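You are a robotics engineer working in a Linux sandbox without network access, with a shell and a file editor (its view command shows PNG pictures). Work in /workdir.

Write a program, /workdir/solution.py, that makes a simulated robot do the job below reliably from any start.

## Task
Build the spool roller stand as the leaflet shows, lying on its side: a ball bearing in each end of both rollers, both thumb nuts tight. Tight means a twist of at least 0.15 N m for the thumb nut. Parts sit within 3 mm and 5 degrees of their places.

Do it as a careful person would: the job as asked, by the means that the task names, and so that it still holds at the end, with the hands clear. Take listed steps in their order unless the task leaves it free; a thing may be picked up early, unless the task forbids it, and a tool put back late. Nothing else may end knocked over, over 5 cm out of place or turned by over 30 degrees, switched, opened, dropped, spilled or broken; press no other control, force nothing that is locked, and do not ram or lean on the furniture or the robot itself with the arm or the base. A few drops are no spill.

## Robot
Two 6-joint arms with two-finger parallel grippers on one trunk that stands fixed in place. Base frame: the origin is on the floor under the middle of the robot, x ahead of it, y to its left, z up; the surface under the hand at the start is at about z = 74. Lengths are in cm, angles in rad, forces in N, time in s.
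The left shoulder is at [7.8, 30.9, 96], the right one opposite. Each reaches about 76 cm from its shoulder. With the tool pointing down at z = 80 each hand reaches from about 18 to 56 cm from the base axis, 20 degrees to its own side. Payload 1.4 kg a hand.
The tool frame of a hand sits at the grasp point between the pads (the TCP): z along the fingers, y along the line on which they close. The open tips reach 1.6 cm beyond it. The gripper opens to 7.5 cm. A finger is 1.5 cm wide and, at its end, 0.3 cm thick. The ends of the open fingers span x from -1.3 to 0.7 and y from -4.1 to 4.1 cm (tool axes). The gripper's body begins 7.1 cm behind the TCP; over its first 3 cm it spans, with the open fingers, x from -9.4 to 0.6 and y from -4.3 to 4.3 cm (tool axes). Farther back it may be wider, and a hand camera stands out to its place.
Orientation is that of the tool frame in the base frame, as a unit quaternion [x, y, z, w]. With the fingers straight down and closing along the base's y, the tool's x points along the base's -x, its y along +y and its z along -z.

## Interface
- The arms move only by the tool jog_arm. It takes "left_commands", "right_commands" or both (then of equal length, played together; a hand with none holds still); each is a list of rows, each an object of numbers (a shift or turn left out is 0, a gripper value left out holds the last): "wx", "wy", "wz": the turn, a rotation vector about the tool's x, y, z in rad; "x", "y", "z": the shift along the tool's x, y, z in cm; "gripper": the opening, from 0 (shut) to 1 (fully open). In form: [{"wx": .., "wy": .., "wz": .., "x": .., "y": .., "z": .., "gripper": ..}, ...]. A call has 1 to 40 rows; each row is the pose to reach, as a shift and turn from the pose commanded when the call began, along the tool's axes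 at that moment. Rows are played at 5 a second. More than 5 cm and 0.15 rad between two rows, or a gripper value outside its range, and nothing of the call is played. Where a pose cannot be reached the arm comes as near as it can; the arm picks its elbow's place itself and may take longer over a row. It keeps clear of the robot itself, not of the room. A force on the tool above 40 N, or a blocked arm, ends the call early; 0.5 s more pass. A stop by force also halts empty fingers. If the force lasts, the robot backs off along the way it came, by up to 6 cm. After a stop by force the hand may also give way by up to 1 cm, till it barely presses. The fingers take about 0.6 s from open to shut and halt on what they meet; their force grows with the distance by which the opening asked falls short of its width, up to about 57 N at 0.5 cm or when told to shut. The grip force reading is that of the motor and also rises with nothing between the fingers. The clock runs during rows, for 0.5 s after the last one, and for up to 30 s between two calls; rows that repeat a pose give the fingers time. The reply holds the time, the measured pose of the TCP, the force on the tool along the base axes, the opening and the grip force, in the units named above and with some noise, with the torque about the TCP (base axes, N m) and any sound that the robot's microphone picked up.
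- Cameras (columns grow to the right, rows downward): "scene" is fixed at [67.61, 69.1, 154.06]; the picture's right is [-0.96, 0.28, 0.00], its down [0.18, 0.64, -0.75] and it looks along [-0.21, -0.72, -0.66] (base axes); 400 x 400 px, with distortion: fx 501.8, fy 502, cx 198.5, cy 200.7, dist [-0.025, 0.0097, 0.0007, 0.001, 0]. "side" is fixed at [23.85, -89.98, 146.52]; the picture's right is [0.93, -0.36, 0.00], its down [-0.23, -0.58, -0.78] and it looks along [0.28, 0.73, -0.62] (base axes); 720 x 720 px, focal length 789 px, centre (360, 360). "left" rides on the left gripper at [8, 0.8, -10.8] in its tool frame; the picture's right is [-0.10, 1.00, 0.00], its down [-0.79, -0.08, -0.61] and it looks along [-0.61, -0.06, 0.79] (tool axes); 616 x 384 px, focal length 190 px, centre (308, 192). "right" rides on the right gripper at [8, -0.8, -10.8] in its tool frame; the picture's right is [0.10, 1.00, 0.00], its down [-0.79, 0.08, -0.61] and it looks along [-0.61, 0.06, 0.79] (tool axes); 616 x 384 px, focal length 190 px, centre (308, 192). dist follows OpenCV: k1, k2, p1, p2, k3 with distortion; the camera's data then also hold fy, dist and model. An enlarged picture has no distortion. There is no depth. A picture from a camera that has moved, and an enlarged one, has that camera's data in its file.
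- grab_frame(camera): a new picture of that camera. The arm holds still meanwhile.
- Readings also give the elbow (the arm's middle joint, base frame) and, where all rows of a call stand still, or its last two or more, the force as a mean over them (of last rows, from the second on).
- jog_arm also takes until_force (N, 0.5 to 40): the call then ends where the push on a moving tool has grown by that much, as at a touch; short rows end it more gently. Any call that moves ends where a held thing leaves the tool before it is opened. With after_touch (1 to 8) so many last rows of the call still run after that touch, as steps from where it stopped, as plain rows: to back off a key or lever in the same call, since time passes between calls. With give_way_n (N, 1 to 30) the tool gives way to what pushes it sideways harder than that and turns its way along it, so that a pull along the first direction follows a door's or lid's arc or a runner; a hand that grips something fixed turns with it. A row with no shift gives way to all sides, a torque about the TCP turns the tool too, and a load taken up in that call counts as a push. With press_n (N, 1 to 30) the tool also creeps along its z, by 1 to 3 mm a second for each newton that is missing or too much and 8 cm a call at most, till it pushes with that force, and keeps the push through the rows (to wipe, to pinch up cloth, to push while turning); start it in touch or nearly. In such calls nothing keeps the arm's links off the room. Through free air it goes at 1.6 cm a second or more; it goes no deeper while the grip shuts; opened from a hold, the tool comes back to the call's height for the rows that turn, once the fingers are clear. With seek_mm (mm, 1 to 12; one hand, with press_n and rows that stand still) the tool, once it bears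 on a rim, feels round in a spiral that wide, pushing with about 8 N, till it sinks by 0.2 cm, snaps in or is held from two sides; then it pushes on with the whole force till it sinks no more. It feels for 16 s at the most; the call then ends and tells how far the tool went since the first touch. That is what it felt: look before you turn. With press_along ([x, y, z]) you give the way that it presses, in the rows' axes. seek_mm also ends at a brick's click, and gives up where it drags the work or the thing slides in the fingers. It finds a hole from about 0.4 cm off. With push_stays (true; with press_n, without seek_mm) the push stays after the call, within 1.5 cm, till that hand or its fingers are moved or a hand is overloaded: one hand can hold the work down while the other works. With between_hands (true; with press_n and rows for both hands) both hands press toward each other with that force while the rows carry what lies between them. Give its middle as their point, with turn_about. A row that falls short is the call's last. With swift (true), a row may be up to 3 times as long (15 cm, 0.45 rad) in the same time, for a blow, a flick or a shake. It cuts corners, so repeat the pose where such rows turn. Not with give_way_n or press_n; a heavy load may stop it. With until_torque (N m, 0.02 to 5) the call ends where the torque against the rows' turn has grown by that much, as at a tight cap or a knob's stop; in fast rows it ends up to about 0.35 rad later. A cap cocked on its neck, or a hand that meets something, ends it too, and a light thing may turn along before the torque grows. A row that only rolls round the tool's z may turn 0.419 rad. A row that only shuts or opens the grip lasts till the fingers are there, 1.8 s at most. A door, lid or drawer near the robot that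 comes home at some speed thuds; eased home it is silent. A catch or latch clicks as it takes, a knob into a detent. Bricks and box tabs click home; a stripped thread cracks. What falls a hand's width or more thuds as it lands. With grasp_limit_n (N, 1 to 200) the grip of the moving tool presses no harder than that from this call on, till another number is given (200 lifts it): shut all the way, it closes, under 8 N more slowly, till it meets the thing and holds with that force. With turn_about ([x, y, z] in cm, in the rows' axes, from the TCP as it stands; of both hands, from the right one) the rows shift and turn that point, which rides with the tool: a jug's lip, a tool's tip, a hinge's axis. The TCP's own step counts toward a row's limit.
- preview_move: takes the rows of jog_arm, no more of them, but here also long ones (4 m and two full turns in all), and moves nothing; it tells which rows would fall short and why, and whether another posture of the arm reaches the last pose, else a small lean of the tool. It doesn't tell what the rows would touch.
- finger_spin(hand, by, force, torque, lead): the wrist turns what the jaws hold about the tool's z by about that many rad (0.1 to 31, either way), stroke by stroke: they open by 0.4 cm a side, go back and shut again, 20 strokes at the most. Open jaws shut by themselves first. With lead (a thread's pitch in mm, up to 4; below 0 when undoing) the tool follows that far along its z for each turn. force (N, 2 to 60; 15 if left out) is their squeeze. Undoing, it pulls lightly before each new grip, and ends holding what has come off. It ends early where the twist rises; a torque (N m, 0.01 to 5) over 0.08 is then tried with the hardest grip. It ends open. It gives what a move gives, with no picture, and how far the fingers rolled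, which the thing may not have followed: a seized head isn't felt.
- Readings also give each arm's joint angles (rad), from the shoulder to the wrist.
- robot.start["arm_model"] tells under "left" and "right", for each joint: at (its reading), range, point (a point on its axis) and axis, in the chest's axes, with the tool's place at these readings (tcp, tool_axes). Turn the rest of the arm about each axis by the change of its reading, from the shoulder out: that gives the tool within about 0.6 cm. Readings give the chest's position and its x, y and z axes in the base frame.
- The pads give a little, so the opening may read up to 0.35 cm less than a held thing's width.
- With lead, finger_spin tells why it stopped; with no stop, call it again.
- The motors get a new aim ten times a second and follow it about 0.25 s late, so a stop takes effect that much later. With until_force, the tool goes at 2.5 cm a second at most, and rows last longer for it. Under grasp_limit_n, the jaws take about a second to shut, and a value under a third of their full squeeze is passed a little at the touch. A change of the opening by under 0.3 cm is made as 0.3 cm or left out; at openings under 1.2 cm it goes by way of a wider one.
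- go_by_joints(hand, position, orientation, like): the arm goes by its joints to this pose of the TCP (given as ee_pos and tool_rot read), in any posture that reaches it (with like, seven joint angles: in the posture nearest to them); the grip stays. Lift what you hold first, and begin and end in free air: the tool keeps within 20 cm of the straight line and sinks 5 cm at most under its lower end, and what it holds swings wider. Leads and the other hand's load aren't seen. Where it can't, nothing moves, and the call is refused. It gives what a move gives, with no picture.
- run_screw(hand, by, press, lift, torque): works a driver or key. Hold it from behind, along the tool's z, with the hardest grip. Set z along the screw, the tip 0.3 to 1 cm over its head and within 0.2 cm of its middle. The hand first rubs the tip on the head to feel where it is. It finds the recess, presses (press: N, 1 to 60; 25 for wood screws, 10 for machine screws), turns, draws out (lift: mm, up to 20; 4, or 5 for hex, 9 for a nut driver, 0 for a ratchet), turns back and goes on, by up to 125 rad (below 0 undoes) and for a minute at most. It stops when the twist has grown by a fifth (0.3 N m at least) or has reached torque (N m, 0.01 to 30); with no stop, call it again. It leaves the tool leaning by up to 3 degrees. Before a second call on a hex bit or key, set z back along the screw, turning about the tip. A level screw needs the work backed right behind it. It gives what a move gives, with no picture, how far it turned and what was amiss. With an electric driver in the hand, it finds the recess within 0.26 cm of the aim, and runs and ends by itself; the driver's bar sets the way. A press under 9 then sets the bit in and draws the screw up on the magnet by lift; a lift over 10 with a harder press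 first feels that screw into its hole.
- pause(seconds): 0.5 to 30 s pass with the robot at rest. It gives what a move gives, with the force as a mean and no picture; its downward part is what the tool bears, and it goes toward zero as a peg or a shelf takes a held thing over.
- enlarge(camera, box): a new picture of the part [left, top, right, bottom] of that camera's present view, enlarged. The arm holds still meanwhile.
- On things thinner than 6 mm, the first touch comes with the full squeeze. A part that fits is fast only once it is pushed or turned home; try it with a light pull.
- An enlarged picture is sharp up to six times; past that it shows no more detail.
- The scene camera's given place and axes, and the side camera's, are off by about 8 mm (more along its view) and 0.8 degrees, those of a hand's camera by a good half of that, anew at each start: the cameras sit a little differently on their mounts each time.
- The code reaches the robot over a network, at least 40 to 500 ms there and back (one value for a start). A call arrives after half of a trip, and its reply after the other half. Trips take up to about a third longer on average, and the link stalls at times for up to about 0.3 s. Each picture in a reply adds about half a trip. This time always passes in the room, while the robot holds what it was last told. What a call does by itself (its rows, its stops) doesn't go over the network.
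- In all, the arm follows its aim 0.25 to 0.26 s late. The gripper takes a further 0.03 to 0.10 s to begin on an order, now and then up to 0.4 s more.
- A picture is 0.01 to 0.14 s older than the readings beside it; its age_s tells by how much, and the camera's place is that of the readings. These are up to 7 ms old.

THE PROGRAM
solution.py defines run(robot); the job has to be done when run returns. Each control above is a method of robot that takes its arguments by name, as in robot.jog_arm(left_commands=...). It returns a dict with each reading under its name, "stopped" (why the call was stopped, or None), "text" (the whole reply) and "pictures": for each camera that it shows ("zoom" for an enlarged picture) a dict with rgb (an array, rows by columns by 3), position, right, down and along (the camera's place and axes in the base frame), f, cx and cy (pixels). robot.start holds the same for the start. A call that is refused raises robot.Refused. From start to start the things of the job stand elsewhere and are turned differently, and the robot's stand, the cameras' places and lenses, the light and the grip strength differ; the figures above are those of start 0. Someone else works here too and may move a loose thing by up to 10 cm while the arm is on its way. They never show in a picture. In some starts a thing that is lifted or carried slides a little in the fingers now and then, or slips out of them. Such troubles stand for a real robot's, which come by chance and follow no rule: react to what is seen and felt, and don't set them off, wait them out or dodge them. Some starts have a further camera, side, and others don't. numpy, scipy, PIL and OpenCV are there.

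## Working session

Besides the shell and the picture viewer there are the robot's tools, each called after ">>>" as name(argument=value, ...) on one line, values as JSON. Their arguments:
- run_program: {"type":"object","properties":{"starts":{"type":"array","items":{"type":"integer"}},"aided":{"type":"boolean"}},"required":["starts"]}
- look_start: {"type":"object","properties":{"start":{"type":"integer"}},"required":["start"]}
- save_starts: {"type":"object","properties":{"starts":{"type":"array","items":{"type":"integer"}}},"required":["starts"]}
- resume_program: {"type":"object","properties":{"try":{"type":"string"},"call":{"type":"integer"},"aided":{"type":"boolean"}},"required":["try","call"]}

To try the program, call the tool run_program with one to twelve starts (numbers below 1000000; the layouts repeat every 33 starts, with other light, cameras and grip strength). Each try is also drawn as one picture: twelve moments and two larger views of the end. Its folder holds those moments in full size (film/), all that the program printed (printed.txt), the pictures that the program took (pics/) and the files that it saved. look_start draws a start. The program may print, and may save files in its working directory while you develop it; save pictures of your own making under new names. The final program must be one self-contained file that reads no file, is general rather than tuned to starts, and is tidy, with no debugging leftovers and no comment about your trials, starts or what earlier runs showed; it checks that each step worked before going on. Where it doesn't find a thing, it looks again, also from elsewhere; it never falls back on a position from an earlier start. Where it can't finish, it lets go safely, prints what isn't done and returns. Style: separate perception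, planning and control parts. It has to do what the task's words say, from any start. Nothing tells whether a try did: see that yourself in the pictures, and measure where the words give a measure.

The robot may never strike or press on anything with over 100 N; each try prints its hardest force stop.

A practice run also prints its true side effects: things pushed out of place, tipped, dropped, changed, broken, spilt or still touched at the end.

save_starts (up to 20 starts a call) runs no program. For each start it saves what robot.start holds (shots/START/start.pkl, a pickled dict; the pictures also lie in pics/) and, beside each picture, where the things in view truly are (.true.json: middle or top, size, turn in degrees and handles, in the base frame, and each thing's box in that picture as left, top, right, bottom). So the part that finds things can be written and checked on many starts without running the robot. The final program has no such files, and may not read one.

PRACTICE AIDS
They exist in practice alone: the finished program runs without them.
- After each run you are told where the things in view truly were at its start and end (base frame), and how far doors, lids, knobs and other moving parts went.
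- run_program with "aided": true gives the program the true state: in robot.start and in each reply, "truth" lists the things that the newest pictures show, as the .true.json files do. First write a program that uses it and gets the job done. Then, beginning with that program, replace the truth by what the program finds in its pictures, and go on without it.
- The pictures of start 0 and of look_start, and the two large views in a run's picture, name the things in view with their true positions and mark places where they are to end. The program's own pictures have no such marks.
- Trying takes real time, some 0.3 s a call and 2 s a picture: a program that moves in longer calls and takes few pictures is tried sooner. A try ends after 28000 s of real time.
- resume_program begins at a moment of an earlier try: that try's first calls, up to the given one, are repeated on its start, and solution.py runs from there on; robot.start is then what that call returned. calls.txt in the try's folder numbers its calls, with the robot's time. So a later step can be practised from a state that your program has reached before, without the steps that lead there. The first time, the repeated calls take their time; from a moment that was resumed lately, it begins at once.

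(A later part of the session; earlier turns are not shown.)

```bash
cd /workdir && cat src/c_vision.py src/d_belief.py
```

```text
# ======================================================================================
# Perception: pictures, and fitting a shape to the edges in them
# ======================================================================================

WOOD = np.array([1.0, 0.72, 0.39])
CHANNELS = {                      # weights on red, green and blue once the bench has the colour WOOD
    "orange": (1.0, -1.39, 0.0),
    "red": (1.0, -0.5, -0.5),
    "blue": (-0.8, 0.0, 0.8),
    "pale": (-0.39, 0.0, 1.0),
    "steel": (-0.39, 0.0, 1.0),
    "bright": (0.5, 0.4, 0.1),
    "dark": (0.5, 0.4, 0.1),
    "any": (0.4, 0.4, 0.3),       # edges in this channel may rise or fall
}
CHANNEL_INDEX = {name: i for i, name in enumerate(CHANNELS)}


def camera_pose(data):
    return pose(data["position"], nearest_rotation(np.column_stack([data["right"], data["down"], data["along"]])))


def colour_gains(rgb):
    """The factors that give the bench in this picture the colour WOOD."""
    colours = rgb.reshape(-1, 3) + 1.0
    redder, yellower = np.log(colours[:, 0] / colours[:, 1]), np.log(colours[:, 1] / colours[:, 2])
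    wooden = (redder > 0.05) & (redder < 0.55) & (yellower > 0.4) & (yellower < 0.95) & (colours[:, 0] > 60)
    return WOOD / np.median(colours[wooden] if wooden.any() else colours, axis=0)


class Picture:
    """A picture with its camera's pose and its colours scaled to those of the bench."""

    def __init__(self, data, gains):
        self.rgb = data["rgb"].astype(np.float32) * gains.astype(np.float32)
        self.pose = camera_pose(data)
        self.f = float(data["f"])
        self.centre = np.array([data["cx"], data["cy"]], float) - 0.5
        self.size = np.array(self.rgb.shape[1::-1])
        self.channels = self.rgb @ np.array(list(CHANNELS.values()), np.float32).T
        steel, dark = (self.channels[..., CHANNEL_INDEX[name]] for name in ("steel", "dark"))
        steel[:], dark[:] = steel.clip(None, 0.22), -np.sqrt(dark + 0.01)
        self.blockers = []
        self.known_gradients = {}

    def project(self, points):
        local = apply(inv(self.pose), points)
        return self.centre + self.f * local[..., :2] / np.maximum(local[..., 2:], 0.1)

    def ray(self, pixels):
        flat = (np.asarray(pixels, float) - self.centre) / self.f
        return unit(np.concatenate([flat, np.ones_like(flat[..., :1])], -1)) @ self.pose[:3, :3].T

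    def on_level(self, pixels, height):
        """Where the rays through these pixels meet a level plane."""
        rays = self.ray(pixels)
        reach = (height - self.pose[2, 3]) / np.minimum(rays[..., 2:], -1e-3)
        return self.pose[:3, 3] + rays * reach

    def holds(self, pixels, margin=2):
        return np.all((pixels >= margin) & (pixels <= self.size - 1 - margin), axis=-1)

    def sample(self, pixels, image=None):
        image = self.rgb if image is None else image
        grid = np.asarray(pixels, np.float32).reshape(len(pixels), -1, 2)
        values = cv2.remap(image, grid[..., 0], grid[..., 1], cv2.INTER_LINEAR, borderMode=cv2.BORDER_REPLICATE)
        return values.reshape(np.shape(pixels)[:-1] + image.shape[2:])

    def gradients(self, blur):
        """For each pixel and channel, the rise across an edge that is about blur pixels wide."""
        if blur not in self.known_gradients:
            smooth = cv2.GaussianBlur(self.channels, (0, 0), blur)
            self.known_gradients[blur] = np.stack(np.gradient(smooth, axis=(1, 0)), -1) * 2.5 * blur
        return self.known_gradients[blur]

    def sees(self, points, blockers=()):
        """Which of these points lie in the picture and behind none of the solids."""
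        eye = self.pose[:3, 3]
        seen = self.holds(self.project(points)) & ((points - eye) @ self.pose[:3, 2] > 1)
        for solid in itertools.chain(self.blockers, blockers):
            seen[seen] = ~solid.blocks(eye, points[seen])
        return seen


@dataclass
class Fit:
    pose: np.ndarray
    spread: np.ndarray            # covariance of the shift and turn, in the shape's axes
    matched: np.ndarray           # for each edge point in view, whether it lies on an edge
    weights: np.ndarray

    @property
    def merit(self):
        return self.matched.sum() - 0.4 * len(self.matched)

    def good(self, share, count=20):
        """Whether enough edge points match, counted plainly or by their weights."""
        return self.matched.sum() >= count and max(self.matched.mean(), self.matched @ self.weights / self.weights.sum()) >= share


def edge_offsets(picture, pixels, normals, channels, reach):
    """Along each normal, the offset of the likeliest rising edge within reach, and whether there is one."""
    stride = max(0.5, reach.max() / 12)
    steps = np.arange(-reach.max() - 2, reach.max() + 2.01, stride)
    sideways = np.array([-1.5, 0.0, 1.5])[:, None] * np.stack([-normals[:, 1], normals[:, 0]], -1)[:, None]
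    grid = pixels[:, None, None] + steps[:, None, None] * normals[:, None, None] + sideways[:, None]
    profiles = np.zeros(grid.shape[:2], np.float32)
    for channel in np.unique(channels):
        rows = channels == channel
        profiles[rows] = picture.sample(grid[rows], picture.channels[..., channel]).mean(-1)
    blur = max(0.8 / stride, 0.8)
    taps = np.arange(-int(3 * blur + 0.5), int(3 * blur + 0.5) + 1)
    kernel = taps * np.exp(-0.5 * (taps / blur) ** 2)
    rise = cv2.filter2D(profiles, -1, (kernel / kernel[taps > 0].sum())[None].astype(np.float32),
                        borderType=cv2.BORDER_REPLICATE)
    rise = np.where((channels == CHANNEL_INDEX["any"])[:, None], np.abs(rise), rise)
    middle = rise[:, 1:-1]
    peaks = (middle > rise[:, :-2]) & (middle >= rise[:, 2:]) & (middle > 0.02)
    merit = np.where(peaks, np.sqrt(np.clip(middle, 0, 0.25)) * np.exp(-0.5 * (steps[1:-1] / reach[:, None]) ** 2), 0)
    best = merit.argmax(1) + 1
    rows = np.arange(len(best))
    before, at, after = rise[rows, best - 1], rise[rows, best], rise[rows, best + 1]
    offsets = steps[best] + stride * 0.5 * (before - after) / np.minimum(before - 2 * at + after, -1e-9)
    return offsets, merit.max(1) > 0


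@dataclass
class Outline:
    """The edge points of a shape as a picture would show them."""
    edges: Edges
    pixels: np.ndarray
    normals: np.ndarray
    slopes: np.ndarray            # pixels along the normal for each shift and turn of the shape
    scale: float                  # pixels per cm


def outline_in(picture, shape, where, blockers=()):
    to_camera = inv(picture.pose) @ where
    eye = inv(to_camera)[:3, 3]
    edges = shape.edges(eye)
    seen = picture.sees(apply(where, edges.points), blockers)
    for solid in shape.solids:
        seen[seen] = ~solid.blocks(eye, edges.points[seen])
    if seen.sum() < 3:
        return None
    edges = edges.subset(seen)
    local = apply(to_camera, edges.points)
    pixels = picture.centre + picture.f * local[:, :2] / local[:, 2:]
    slope = np.zeros((len(local), 2, 3))
    slope[:, 0, 0] = slope[:, 1, 1] = 1
    slope[:, :, 2] = -local[:, :2] / local[:, 2:]
    slope = (picture.f / local[:, 2])[:, None, None] * slope @ to_camera[:3, :3]
    along = unit(np.einsum("nij,nj->ni", slope, edges.tangents))
    normals = np.stack([-along[:, 1], along[:, 0]], -1)
    normals *= np.sign(np.einsum("ni,nij,nj->n", normals, slope, edges.rising) + 1e-12)[:, None]
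    push = np.einsum("ni,nij->nj", normals, slope)
    slopes = np.hstack([push, np.cross(edges.points, push)])
    return Outline(edges, pixels, normals, slopes, picture.f / np.median(local[:, 2]))


def measure_edges(shape, where, picture, reach_cm, blockers):
    """For the shape's edge points in view: offsets to the picture's edges, and how a step changes them."""
    outline = outline_in(picture, shape, where, blockers)
    if outline is None:
        return None
    reach = np.maximum(2.0, (reach_cm + outline.edges.play) * outline.scale + 2 * (outline.edges.play > 0))
    offsets, found = edge_offsets(picture, outline.pixels, outline.normals, outline.edges.channels, reach)
    found &= (outline.edges.channels != CHANNEL_INDEX["any"]) | (reach_cm < 0.1)
    return offsets, found, outline.slopes, outline.edges.weights, reach


def search_shape(shape, picture, guesses, radius, blockers=(), grain=0.12):
    """Slides each guess's outline over the picture by up to radius; gives the best pose and its score."""
    best = guesses[0], 0.0
    for guess in guesses:
        outline = outline_in(picture, shape, guess, blockers)
        if outline is None:
            continue
        stride = max(1.0, grain * outline.scale)
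        gradients = picture.gradients(round(stride))
        span = np.arange(-int(radius * outline.scale / stride), int(radius * outline.scale / stride) + 1) * stride
        shifts = np.stack(np.meshgrid(span, span), -1).reshape(-1, 2)
        shifts = shifts[np.hypot(*shifts.T) <= span[-1] + 1e-6]
        some = slice(None, None, 1 + len(outline.pixels) // 150)
        spots = np.clip(np.round(outline.pixels[some] + shifts[:, None]).astype(int), 0, picture.size - 1)
        local = gradients[spots[..., 1], spots[..., 0], outline.edges.channels[some]]
        across = np.einsum("snk,nk->sn", local, outline.normals[some])
        score = (np.clip(across / 0.08, 0, 1) * (across / (np.hypot(local[..., 0], local[..., 1]) + 1e-6)) ** 4).mean(1)
        score *= 1 - 0.1 * np.square(shifts).sum(1) / max(span[-1] ** 2, 1)
        if score.max() > best[1]:
            anchor = apply(guess, outline.edges.points.mean(0))
            moved = picture.on_level(picture.project(anchor) + shifts[score.argmax()], anchor[2])
            best = shifted(guess, moved - anchor), float(score.max())
    return best


def fit_shape(shape, pictures, guess, doubt, reach=0.6, blockers=(), start=None):
    """Moves a shape from a guessed pose onto the edges in the pictures.

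    doubt is the covariance of the guess: three shifts and three turns in the shape's axes.
    reach is how far from its edges the search starts.
    """
    stiffness = np.linalg.inv(doubt)
    where = guess if start is None else start
    result = Fit(where, doubt, np.zeros(0, bool), np.zeros(0))
    reaches = [r for r in reach * 0.6 ** np.arange(10) if r > 0.1] + [0.09, 0.07, 0.05]
    for reach_cm in [reach] + reaches:
        found = [measure_edges(shape, where, p, reach_cm, blockers) for p in pictures]
        found = [m for m in found if m is not None]
        if not found:
            return result
        offsets, valid, slopes, weights, limit = (np.concatenate(column) for column in zip(*found))
        drift = difference(guess, where)
        step = np.zeros(6)
        for share in (1.5, 1.0, 0.7, 0.5):
            width = np.maximum(limit * share, 1.2)
            misses = offsets - slopes @ step
            trust = weights * valid * np.clip(1 - (misses / width) ** 2, 0, 1) ** 2 / np.maximum(0.5 * width, 0.9) ** 2
            information = slopes.T @ (slopes * trust[:, None]) + stiffness
            step = np.linalg.solve(information, slopes.T @ (trust * offsets) - stiffness @ drift)
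        where = stepped(where, step)
        close = valid & (np.abs(offsets - slopes @ step) < np.maximum(0.4 * limit, 1.0))
        result = Fit(where, np.linalg.inv(information), close, weights)
    return result


def doubt_of(*deviations):
    return np.diag(np.square(np.hstack(deviations), dtype=float))


def find_shape(shape, pictures, guess, doubt, blockers=()):
    """Fits a shape from the guess and, if that may be far off and does not fit well, after a coarse search."""
    shift, turn = (np.sqrt(np.linalg.eigvalsh(doubt[k:k + 3, k:k + 3])[-1]) for k in (0, 3))
    radius = np.linalg.norm(shape.skin(), axis=1).max()
    plain = fit_shape(shape, pictures, guess, doubt, 0.3, blockers)
    if shift + turn * radius < 0.15 or plain.good(0.95):
        return plain
    steps = int(min(2.5 * np.sqrt(doubt[5, 5]), shape.symmetry / 2) / (4 * DEG))
    guesses = [guess @ pose(rotation=rot_z(k * 4 * DEG)) for k in range(-steps, steps + 1)]
    start, _ = search_shape(shape, pictures[0], guesses, np.clip(3 * shift, 0.5, 4.0), blockers)
    searched = fit_shape(shape, pictures, guess, doubt, np.clip(2 * turn * radius, 0.3, 0.8), blockers, start)
    return max(plain, searched, key=lambda fit: fit.merit)


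def locate_camera(picture, nominal, opening):
    """The camera's true pose in the tool's axes, from the outline of the fingers."""
    fingers = FingerOutline(opening)
    picture.pose, picture.blockers = nominal, []
    span = np.arange(-1.4, 1.41, 0.07)
    shifts = np.stack(np.meshgrid(span, span), -1).reshape(-1, 2)
    gradients = picture.gradients(2)[:, :, CHANNEL_INDEX["bright"]]
    best, start = 0.0, np.eye(4)
    for depth in np.arange(-2.0, 2.01, 0.25):
        guess = pose(nominal[:3, 2] * depth)
        outline = outline_in(picture, fingers, guess)
        spots = np.clip(np.round(outline.pixels + shifts[:, None] * outline.scale).astype(int), 0, picture.size - 1)
        score = np.clip((gradients[spots[..., 1], spots[..., 0]] * outline.normals).sum(-1) / 0.15, 0, 1).mean(1)
        if score.max() > best:
            best, start = score.max(), shifted(guess, nominal[:3, :2] @ shifts[score.argmax()])
    fit = fit_shape(fingers, [picture], np.eye(4), doubt_of([1.0] * 3, [0.003] * 3), 0.2, start=start)
    return inv(fit.pose) @ nominal if fit.good(0.75) else None


# ======================================================================================
# Perception: where the hands and the things truly are
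# ======================================================================================

BENCH = 74.0


@dataclass(eq=False)
class Thing:
    """A part that stands or lies somewhere."""
    shape: Shape
    pose: np.ndarray

    @property
    def place(self):
        return self.pose[:3, 3]


@dataclass
class Load:
    """A part in the fingers, with its pose in the tool's axes."""
    shape: Shape
    pose: np.ndarray
    width: float
    way: Shape = None             # how it has to be put down on the bench before it can be fitted


def carried(lever, axes):
    """Maps a shift and turn at one point, in base axes, to those at a point lever away, in the given axes."""
    return np.block([[axes.T, -axes.T @ skew(lever)], [np.zeros((3, 3)), axes.T]])


class Belief:
    """A Kalman filter over the errors of both arms' readings and the poses of the things on the bench."""

    ARM_DOUBT = np.array([[0.03, 0.03, 0.03, 0.045, 0.045, 0.055],      # the zero of each joint
                          [0.0, 0.02, 0.02, 0.03, 0.03, 0.03],          # how it sags under the hand's weight
                          [0.003, 0.003, 0.003, 0.004, 0.004, 0.004],   # its error in the present posture alone
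                          [0.7, 0.7, 0.7, 0.012, 0.014, 0.002],         # shift and turn of the shoulder
                          [0.15, 0.15, 0.15, 0.008, 0.008, 0.008]])     # and of the fingers on the wrist
    JOINT_NOISE = np.array([0.0015, 0.001, 0.001, 0.0015, 0.0015, 0.0015])
    HAND_WEIGHT_AT, CAMERA_AT = np.array([-4.5, 0.0, -14.0]), np.array([8.0, 0.0, -10.8])

    def __init__(self, start):
        self.chains = {hand: Chain(start, hand) for hand in HANDS}
        self.joints = {hand: chain.home.copy() for hand, chain in self.chains.items()}
        self.errors = {hand: np.zeros_like(self.ARM_DOUBT) for hand in HANDS}
        self.openings = {hand: float(start[hand + "_width"]) for hand in HANDS}
        self.loads = dict.fromkeys(HANDS)
        self.things = []
        self.last_seen = dict.fromkeys(NEEDED, np.array([45.0, 0.0, BENCH]))
        self.slots = {}
        self.covariance = np.zeros((0, 0))
        for hand in HANDS:
            self.open_slot(hand, self.ARM_DOUBT.ravel())

    def open_slot(self, key, deviations):
        size = len(self.covariance)
        self.slots[key] = np.arange(size, size + len(deviations))
        self.covariance = block_diag(self.covariance, doubt_of(deviations))

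    # ---- the arms

    def levers(self, tool, motion):
        arm = tool[..., :3, :3] @ self.HAND_WEIGHT_AT
        return (motion[..., 4, :] * arm[..., :1] - motion[..., 3, :] * arm[..., 1:2] - motion[..., 2, :]) / 40

    def ends(self, hand):
        """The corrections that stand before and behind the arm's chain."""
        shoulder = pose(self.chains[hand].shoulder)
        return stepped(shoulder, self.errors[hand][3]) @ inv(shoulder), stepped(np.eye(4), self.errors[hand][4])

    def bend(self, hand, joints):
        zero, sag, local = self.errors[hand][:3]
        return zero + local + sag * self.levers(*self.chains[hand].motion(joints))

    def tool(self, hand, joints=None):
        """The tool's true pose at these readings of the joints, or at the present ones."""
        joints = self.joints[hand] if joints is None else joints
        before, behind = self.ends(hand)
        return before @ self.chains[hand].forward(joints + self.bend(hand, joints)) @ behind

    def joints_for(self, hand, targets):
        """The readings at which the tool truly has these poses, and the room that they leave to the limits.

        The wrist's stop goes by where the tool truly is, which may be a little farther out than is believed.
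        """
        chain, (before, behind) = self.chains[hand], self.ends(hand)
        bent, reached = chain.inverse(inv(before) @ targets @ inv(behind))
        joints = bent - self.bend(hand, bent - self.bend(hand, bent))
        farther = poses(targets[..., :3, 3] + radial(chain.bearing(targets[..., :3, 3])), targets[..., :3, :3])
        wrist = chain.inverse(farther, bent.reshape(-1, 6), 2)[0][..., 3]
        return joints, np.where(reached, np.minimum(chain.room(joints), chain.WRIST_STOP - wrist), -1.0)

    def arm_moved(self, hand, joints):
        local = self.slots[hand][12:18]
        keep = np.exp(-norm(joints - self.joints[hand]) / 0.6)
        self.joints[hand] = joints
        self.errors[hand][2] *= keep
        self.covariance[local] *= keep
        self.covariance[:, local] *= keep
        self.covariance[local, local] += (1 - keep ** 2) * self.ARM_DOUBT[2] ** 2 + self.JOINT_NOISE ** 2

    def arm_pushed(self, hand):
        """A load bends the arm in ways that its readings do not show."""
        local = self.slots[hand][12:18]
        self.covariance[local, local] += self.ARM_DOUBT[2] ** 2

    # ---- the things

    def add(self, shape, where, shift, turn, rise=0.02, tilt=0.002):
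        thing = Thing(shape, where)
        self.things.append(thing)
        self.open_slot(thing, np.zeros(6))
        self.put(thing, where, shift, turn, rise, tilt)
        return thing

    def put(self, thing, where, shift, turn, rise=0.02, tilt=0.002):
        """Forgets where the thing was, and takes it to be about here."""
        slot = self.slots[thing]
        thing.pose = where
        self.covariance[slot] = self.covariance[:, slot] = 0
        self.covariance[slot, slot] = np.square([shift, shift, rise, tilt, tilt, turn if thing.shape.symmetry else 1e-4])

    def remove(self, thing):
        self.things.remove(thing)
        gone = self.slots.pop(thing)
        self.covariance = np.delete(np.delete(self.covariance, gone, 0), gone, 1)
        self.slots = {key: slot - len(gone) * (slot > gone[0]) for key, slot in self.slots.items()}

    def lose(self, shape, where):
        """Notes where to look first for what has gone from this pose."""
        self.last_seen.update((part, place[:3, 3]) for part, place in shape.pieces(where))

    def loosen(self, thing, shift, turn):
        """The thing may have been moved by about so much."""
        level = self.slots[thing][[0, 1, 5]]
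        self.covariance[level, level] += np.square([shift, shift, turn if thing.shape.symmetry else 0])

    def all(self, shape):
        return [thing for thing in self.things if thing.shape.part is shape]

    def pieces(self):
        """All parts on the bench and on the stand, each with its pose."""
        return [piece for thing in self.things for piece in thing.shape.pieces(thing.pose)]

    def lacking(self, shape):
        """How many parts of this shape are neither on the bench, nor on the stand, nor in a hand."""
        held = [piece for load in self.loads.values() if load for piece in load.shape.pieces(load.pose)]
        return NEEDED[shape] - sum(part is shape for part, _ in self.pieces() + held)

    def holder_of(self, kind):
        return next((hand for hand, load in self.loads.items() if load and isinstance(load.shape, kind)), None)

    @property
    def stand(self):
        return next((thing for thing in self.things if isinstance(thing.shape, AxlePlate)), None)

    def expectation(self, hand, thing):
        """How each unknown moves the thing as this hand's camera sees it, and how far that may be off in all."""
        tool, motion = self.chains[hand].motion(self.joints[hand] + self.bend(hand, self.joints[hand]))
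        at_tool = np.hstack([motion, motion * self.levers(tool, motion), motion,
                             carried(tool[:3, 3] - self.chains[hand].shoulder, np.eye(3)),
                             block_diag(tool[:3, :3], tool[:3, :3])])
        slopes = np.zeros((6, len(self.covariance)))
        slopes[:, self.slots[hand]] = -carried(thing.place - tool[:3, 3], thing.pose[:3, :3]) @ at_tool
        slopes[:, self.slots[thing]] = np.eye(6)
        depth = apply(inv(thing.pose) @ tool, self.CAMERA_AT) * thing.shape.depth_error
        noise = doubt_of(np.repeat(thing.shape.fit_error, 3)) + block_diag(np.outer(depth, depth), np.zeros((3, 3)))
        return slopes, slopes @ self.covariance @ slopes.T + noise

    def correct(self, hand, thing, fit):
        """Takes in a fit that began from the expectation; refuses one that is too unlikely."""
        slopes, doubt = self.expectation(hand, thing)
        step = difference(thing.pose, fit.pose)
        if step @ np.linalg.solve(doubt, step) > 45:
            return False
        self.update(slopes, doubt, step, fit.spread)
        return True

    def rest_at(self, thing, height):
        """The thing is now known to rest this high above the bench."""
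        slopes = np.eye(len(self.covariance))[self.slots[thing][2:3]]
        noise = doubt_of(0.02)
        self.update(slopes, slopes @ self.covariance @ slopes.T + noise, np.array([BENCH + height - thing.place[2]]), 0)

    def update(self, slopes, doubt, step, spread):
        gain = np.linalg.solve(doubt, slopes @ self.covariance).T
        change = gain @ step
        self.covariance -= gain @ (doubt - spread) @ gain.T
        self.covariance = (self.covariance + self.covariance.T) / 2
        for each in HANDS:
            self.errors[each] += change[self.slots[each]].reshape(self.ARM_DOUBT.shape)
        for each in self.things:
            each.pose = stepped(each.pose, change[self.slots[each]])
```

```bash
cd /workdir && cat src/e_eye.py
```

```text
# ======================================================================================
# Perception: colours, the bare bench, and the hand cameras
# ======================================================================================

def colour_masks(picture):
    red, green, blue = np.moveaxis(cv2.GaussianBlur(picture.rgb, (0, 0), 0.6), -1, 0) + 1e-3
    green, blue = green / red, blue / red
    seal = ((green < 0.76) & (blue > 0.42 + 0.4 * (green - 0.7)) & (blue > 0.1 + 0.6 * green) & (red > 0.35)).astype(np.uint8)
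    return {"wood": (green > 0.62) & (green < 0.8) & (blue > 0.26) & (blue < 0.5) & (red > 0.3),
            "orange": (green < 0.59) & (blue < 0.23) & (red > 0.5),
            "red": cv2.dilate(seal, np.ones((3, 3), np.uint8)) > 0,
            "blue": (blue > 1.4) & (blue * red > 0.2),
            "pale": (blue > 0.52) & (blue < 1.1) & (red > 0.55),
            "dark": (red < 0.45) & (blue > 0.42) & (blue < 1.3)}


def along_axis(bottom, top, aside=0.0):
    return np.linspace(bottom, top, 6)[:, None] * UP + [0, aside, 0]


@dataclass
class Look:
    """How a part shows in a wide picture; the points of all but long parts are laid out for an eye at +x."""
    colour: str
    core: np.ndarray              # points that have the colour
    beside: np.ndarray            # points that mostly have not
    ground: np.ndarray            # points on the bench around it
    bare: float                   # the share of them that has to be wood
    spread: float
    long: bool = False            # whether the points are laid out in the part's own axes


LOOKS = {
    PLATE: Look("orange", rectangle(6.6, 1.7, 0.8, 0.1, 1.0)[0], rectangle(8.5, 3.7, 0.4, 0.1, 1.0)[0],
                rectangle(9.5, 5.0, 0, 0.1, 2.0)[0], 0.45, 7.5, True),
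    BRACE: Look("blue", along_axis(1.5, 8.5), circle(4.5, 5.0, count=12)[0], circle(6.5, 0, count=16)[0], 0.3, 3.5),
    ROLLER: Look("pale", np.vstack([along_axis(0.5, 6, -0.9), along_axis(0.5, 6, 0.9), circle(1.6, 7.4, count=6)[0]]),
                 np.vstack([along_axis(0.5, 7.4, -2.7), along_axis(0.5, 7.4, 2.7), [(2.9, 0, 0), (-3.2, 0, 7.4)] * 2]),
                 circle(3.0, 0, count=16)[0], 0.4, 2.0),
    NUT: Look("dark", circle(0.9, 0.9, count=8)[0], circle(2.4, 0.6, count=12)[0], circle(2.8, 0, count=16)[0], 0.55, 1.5),
    BEARING: Look("red", circle(0.78, 0.7, count=10)[0], circle(1.7, 0.7, count=10)[0], circle(5.0, 0, count=16)[0], 0.3, 1.5),
    LYING_BRACE: Look("blue", rectangle(3.4, 1.5, 0.8, 0.1, 0.8)[0], rectangle(5.4, 3.1, 0.4, 0.1, 1.0)[0],
                      rectangle(6.0, 4.0, 0, 0.1, 2.0)[0], 0.3, 4.0, True),
    LYING_ROLLER: Look("pale", rectangle(3.0, 0.8, 1.9, 0.1, 0.8)[0], rectangle(5.2, 3.0, 1.9, 0.1, 1.0)[0],
                       rectangle(6.0, 4.0, 0, 0.1, 2.0)[0], 0.3, 3.0, True),
}
BENCH_X, BENCH_Y = np.arange(12, 88, 0.25), np.arange(-80, 80, 0.25)


def kind_of(shape):
    return PLATE if isinstance(shape, Plate) else shape


def bench_grid(stride=1):
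    x, y = np.meshgrid(BENCH_X[::stride], BENCH_Y[::stride], indexing="ij")
    return np.stack([x, y, np.full_like(x, BENCH)], -1)


def mask_at(picture, mask, points):
    column, row = np.moveaxis(np.clip(np.round(picture.project(points)).astype(int), 0, picture.size - 1), -1, 0)
    return mask[row, column]


def coloured_share(picture, mask, points):
    """For each row of points: the share of the visible ones that have the colour, and the share that is visible."""
    seen = picture.sees(points.reshape(-1, 3)).reshape(points.shape[:-1])
    return (mask_at(picture, mask, points) & seen).sum(-1) / np.maximum(seen.sum(-1), 1), seen.mean(-1)


def sightings(picture, masks, shape, rest):
    """Rough poses at which the colours of the picture suggest this part, the likeliest first."""
    look = LOOKS[shape]
    mask = masks[look.colour]
    cells = bench_grid(1 if look.spread < 2 else 2).reshape(-1, 3) + rest * UP
    away = picture.pose[:3, 3] - cells
    cells = cells[(np.linalg.norm(away, axis=1) < 52) & (unit(away)[:, 2] > 0.5)]
    probes = cells[:, None] + (circle(0.9, look.core[0, 2], count=4)[0] if look.long else look.core[::3])
    cells = cells[mask_at(picture, mask, probes).mean(1) > 0.6]
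    cells = cells[picture.sees(cells + look.core.mean(0))]
    away = picture.pose[:3, 3] - cells
    found = []
    for yaws in np.arange(0, np.pi, 10 * DEG)[:, None] if look.long else [np.arctan2(away[:, 1], away[:, 0])]:
        if not len(cells):
            break
        turns = Rotation.from_rotvec(np.broadcast_to(yaws, len(cells))[:, None] * UP).as_matrix()
        inside, visible = coloured_share(picture, mask, cells[:, None] + look.core @ np.swapaxes(turns, 1, 2))
        likely = (inside > 0.75) & (visible > 0.55)
        places, turns = cells[likely], turns[likely]
        outside, _ = coloured_share(picture, mask, places[:, None] + look.beside @ np.swapaxes(turns, 1, 2))
        wood, _ = coloured_share(picture, masks["wood"], places[:, None] + look.ground @ np.swapaxes(turns, 1, 2) - rest * UP)
        scores = inside[likely] - outside + 0.2 * visible[likely]
        keep = (scores > 0.75) & (outside < 0.35) & (wood > look.bare)
        found += zip(scores[keep], poses(places[keep], turns[keep]))
    kept = []
    for _, where in sorted(found, key=lambda entry: -entry[0]):
        if all(norm(where[:3, 3] - other[:3, 3]) > 1.5 * look.spread for other in kept):
            kept.append(where)
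    return kept


def stand_sightings(picture, stand):
    """Rough poses of the stand: its side plate shows whole, but the other parts hide some of its axle plate."""
    masks = colour_masks(picture)
    if stand.has(SIDE_PLATE):
        return [shifted(where, -UP * SidePlate.seat) for where in sightings(picture, masks, PLATE, SidePlate.seat)]
    near = cv2.dilate(masks["orange"].astype(np.uint8), np.ones((35, 35), np.uint8)) > 0
    masks["orange"] |= near & (masks["pale"] | masks["blue"])
    return sightings(picture, masks, PLATE, 0.0)


def shows_boss(picture, fit):
    """Whether a nut that has been fitted as upright is in truth flipped; its outline is much the same."""
    return find_shape(FLIPPED_NUT, [picture], fit.pose, doubt_of([0.25] * 3, [0.002] * 3)).merit > fit.merit


def patches(picture, shape, blockers):
    """The middles of those patches over the bench that have a part's colour, and that no known solid explains."""
    look = LOOKS[kind_of(shape)]
    cells = bench_grid() + 1.1 * UP
    coloured = mask_at(picture, colour_masks(picture)[look.colour], cells)
    coloured[coloured] = picture.sees(cells[coloured], blockers)
    count, labels = cv2.connectedComponents(cv2.dilate(coloured.astype(np.uint8), np.ones((5, 5), np.uint8)))
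    found = [cells[coloured & (labels == label)] for label in range(1, count)]
    return [patch.mean(0) for patch in found if 0.25 < np.linalg.norm(patch.std(0)) / shape.extent * 2 < 2]


def leaning_fits(way, picture, point, blockers):
    """Fits of a part that lies this way or leans from it, from all sides, with its middle about behind this point."""
    middle = picture.on_level(picture.project(point), BENCH + 0.4 + way.height / 2)
    doubt = doubt_of(1.0, 1.0, 1.0, 0.2, 0.2, 0.2 if way.symmetry else 1e-4)
    for tip, quarter in itertools.product((0, 28, 52), range(0, 360, 90)):
        guesses = [pose(middle, rot_z(turn * DEG) @ rot([tip * DEG, 0, 0])) @ pose(-UP * way.height / 2)
                   for turn in range(quarter, quarter + 90, 10)]
        start, _ = search_shape(way, picture, guesses, 0.5 + way.extent / 3, blockers)
        yield fit_shape(way, [picture], start, doubt, np.clip(way.extent / 7, 0.25, 0.8), blockers)


def likeliest_way(shape, shots, point):
    """The way and the pose in which a part fits these pictures of a point, each with its blockers; None if it does not."""
    best, result = 0.0, None
    for way in [shape] + [way for way in FALLEN if way.part is shape]:
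        for fit in (fit for picture, blockers in shots for fit in leaning_fits(way, picture, point, blockers)):
            if fit.good(way.evidence) and apply(fit.pose, way.skin())[:, 2].min() < BENCH + 2:
                views = [find_shape(way, [picture], fit.pose, doubt_of([0.25] * 3, [0.002] * 3), blockers)
                         for picture, blockers in shots]
                merit = sum(view.merit for view in views) * (1 - 0.1 * lean(fit.pose))
                if merit > best and sum(view.good(way.evidence) for view in views) > 1:
                    best, result = merit, (way, fit.pose)
    return result


class BenchMap:
    """Where nothing but the parts is on the bench, on a grid of half centimetres."""
    SPACING = 0.5

    def __init__(self):
        self.cells = bench_grid(2)
        self.bare = np.zeros(self.cells.shape[:2], bool)
        self.inland = np.zeros(self.cells.shape[:2])          # how far each cell lies behind the near edge
        self.room = np.zeros(self.cells.shape[:2])            # how far from the nearest covered cell; below 0 if covered

    def draw(self, pictures, things):
        cells = self.cells.reshape(-1, 3)
        for picture in pictures:
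            steep = unit(picture.pose[:3, 3] - cells)[:, 2] > 0.4
            wood = cv2.erode(colour_masks(picture)["wood"].astype(np.uint8), np.ones((2, 2), np.uint8)) > 0
            self.bare |= (steep & mask_at(picture, wood, cells) & picture.sees(cells)).reshape(self.bare.shape)
        for thing in things:
            if thing.place[2] < BENCH + 0.3:
                self.bare |= self.beneath(thing, 1.0)
        x, y = self.cells[..., 0], self.cells[..., 1]
        stretches = self.distances(self.bare) > 1.2
        columns = stretches.any(0) & (np.abs(y[0]) < 50)
        slope, offset = siegelslopes(x[stretches.argmax(0), 0][columns] - 1.2, y[0, columns])
        self.inland = x - offset - slope * y
        self.bare &= self.inland > 0
        self.room = self.distances(self.bare) - self.distances(~self.bare)

    def index(self, points):
        steps = np.round((np.asarray(points)[..., :2] - self.cells[0, 0, :2]) / self.SPACING).astype(int)
        return tuple(np.moveaxis(np.clip(steps, 0, np.array(self.bare.shape) - 1), -1, 0))

    def holds(self, point):
        """Whether this point is over the bench."""
        return self.room[self.index(point)] > -4 and self.inland[self.index(point)] > 0

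    def distances(self, mask):
        """For each cell, how far it is to the nearest one outside the mask."""
        return cv2.distanceTransform(mask.astype(np.uint8), cv2.DIST_L2, 5) * self.SPACING

    def beneath(self, thing, margin):
        """The cells that a part covers."""
        local = apply(inv(upright(thing.pose)), self.cells)[..., :2]
        return np.all(np.abs(local) < np.abs(thing.shape.skin()).max(0)[:2] + margin, axis=-1)

    def clutter(self):
        """Points on top of whatever covers the bench: low if it is narrow, and rising if it is wide."""
        covered = ((self.inland > 2) & (np.cumsum(self.bare, axis=0) > 0) & (self.room < -0.6))[::2, ::2]
        heights = np.where(self.room > -3.5, 2.3, np.minimum(1 - 1.8 * self.room, 28))[::2, ::2]
        return self.cells[::2, ::2][covered] + heights[covered][:, None] * UP


def tool_reading(reply, hand):
    return pose(reply[hand + "_ee_pos"], Rotation.from_quat(reply[hand + "_tool_rot"]).as_matrix())


class Eye:
    """The camera of one hand; what it sees goes into the belief."""

    def __init__(self, robot, hand, belief):
        self.robot, self.hand, self.belief = robot, hand, belief
        first = robot.start["pictures"][hand]
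        self.gains = colour_gains(first["rgb"])
        self.frame = Picture(first, self.gains)
        self.mount = inv(tool_reading(robot.start, hand)) @ self.frame.pose

    def aim(self, picture, tool=None):
        """Gives a picture the camera's pose and the gripper that hides a part of it."""
        tool = self.belief.tool(self.hand) if tool is None else tool
        picture.pose = tool @ self.mount
        picture.blockers = [s.grown(0.2).moved(tool) for s in gripper_solids(self.belief.openings[self.hand])]
        return picture

    def snap(self, points=None, margin=1.0):
        """A new picture, enlarged as far as it still holds these points with a margin."""
        if points is None:
            return self.aim(Picture(self.robot.grab_frame(camera=self.hand)["pictures"][self.hand], self.gains))
        frame = self.aim(self.frame)
        pixels = np.clip(frame.project(points), 0, frame.size)
        border = margin * frame.f / norm(points.mean(0) - frame.pose[:3, 3])
        low, high = pixels.min(0) - border, pixels.max(0) + border
        half = frame.size / 2 * np.clip(((high - low) / frame.size).max(), 1 / 6, 0.98)
        middle = np.clip((low + high) / 2, half, frame.size - half)
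        box = [float(edge) for edge in np.r_[middle - half, middle + half]]
        return self.aim(Picture(self.robot.enlarge(camera=self.hand, box=box)["pictures"]["zoom"], self.gains))

    def calibrate(self):
        """Finds how the camera truly sits on the hand; the bench has to be behind the fingers."""
        opening = self.belief.openings[self.hand]
        tips = np.array([(0, side * (opening / 2 + 1), z) for side in (-1, 1) for z in (1.6, -3.5)])
        mount = locate_camera(self.snap(apply(self.belief.tool(self.hand), tips), 1.5), self.mount, opening)
        if mount is not None:
            self.mount = mount
        return mount is not None

    def blockers(self, without=None, with_load=True, tool=None):
        """The solids that may hide a thing: the other things, the other hand, and what the hands hold."""
        other = OTHER[self.hand]
        tools = {self.hand: self.belief.tool(self.hand) if tool is None else tool, other: self.belief.tool(other)}
        solids = [s for t in self.belief.things if t is not without for s in t.shape.solids_at(t.pose, 0.15)]
        solids += [s.grown(0.4).moved(tools[other]) for s in gripper_solids(self.belief.openings[other])]
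        for hand, load in self.belief.loads.items():
            if load and (with_load or hand == other):
                solids += load.shape.solids_at(tools[hand] @ load.pose, 0.25)
        return solids

    def share_in_view(self, thing, tool=None):
        """How much of the thing's outline neither the picture's border nor anything else cuts off."""
        frame = self.aim(self.frame, tool)
        edges = thing.shape.edges(apply(inv(thing.pose), frame.pose[:3, 3]))
        seen = frame.sees(apply(thing.pose, edges.points), self.blockers(thing, tool=tool))
        return float(seen @ edges.weights / max(edges.weights.sum(), 1e-9))

    def close_up(self, thing):
        _, doubt = self.belief.expectation(self.hand, thing)
        return self.snap(apply(thing.pose, thing.shape.skin()), 0.6 + min(2.5 * np.sqrt(np.diag(doubt)[:3].max()), 4))

    def examine(self, thing, pictures):
        """Fits the thing in these pictures, leaving the belief as it is."""
        pictures = [self.aim(picture) for picture in pictures]
        _, doubt = self.belief.expectation(self.hand, thing)
        return find_shape(thing.shape, pictures, thing.pose, doubt, self.blockers(thing))

    def locate(self, thing, pictures=None):
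        """Looks at the thing and corrects the belief; tells whether it was there."""
        fit = self.examine(thing, pictures or [self.close_up(thing)])
        return fit.good(thing.shape.evidence) and self.belief.correct(self.hand, thing, fit)

    def part_on_stand(self, shape, seat, picture):
        """Where a part truly is on the stand, as a step from its seat; None if it is not about there."""
        stand = self.belief.stand
        blockers = self.blockers(stand) + stand.shape.without(shape, seat).solids_at(stand.pose, -0.05)
        doubt = doubt_of(shape.play, shape.play, 0.15, 0.02, 0.02, 0.02 if shape.symmetry else 1e-4)
        fit = fit_shape(shape, [self.aim(picture)], stand.pose @ seat, doubt, 0.4, blockers)
        return difference(stand.pose @ seat, fit.pose) if fit.good(shape.evidence - 0.05, 15) else None

    def locate_load(self, doubt, picture=None):
        """Measures how the part sits in the fingers; doubt is given in the tool's axes."""
        load, tool = self.belief.loads[self.hand], self.belief.tool(self.hand)
        picture = self.aim(picture or self.snap(apply(tool @ load.pose, load.shape.skin()), 1.2))
        to_part = carried(load.pose[:3, 3] - FINGERTIPS, load.pose[:3, :3])
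        doubt = to_part @ doubt @ to_part.T
        if not load.shape.symmetry:
            doubt[5], doubt[:, 5], doubt[5, 5] = 0, 0, 1e-8
        fit = find_shape(load.shape, [picture], tool @ load.pose, doubt, self.blockers(with_load=False))
        if not fit.good(load.shape.evidence):
            return False
        load.pose = inv(tool) @ fit.pose
        return True
```

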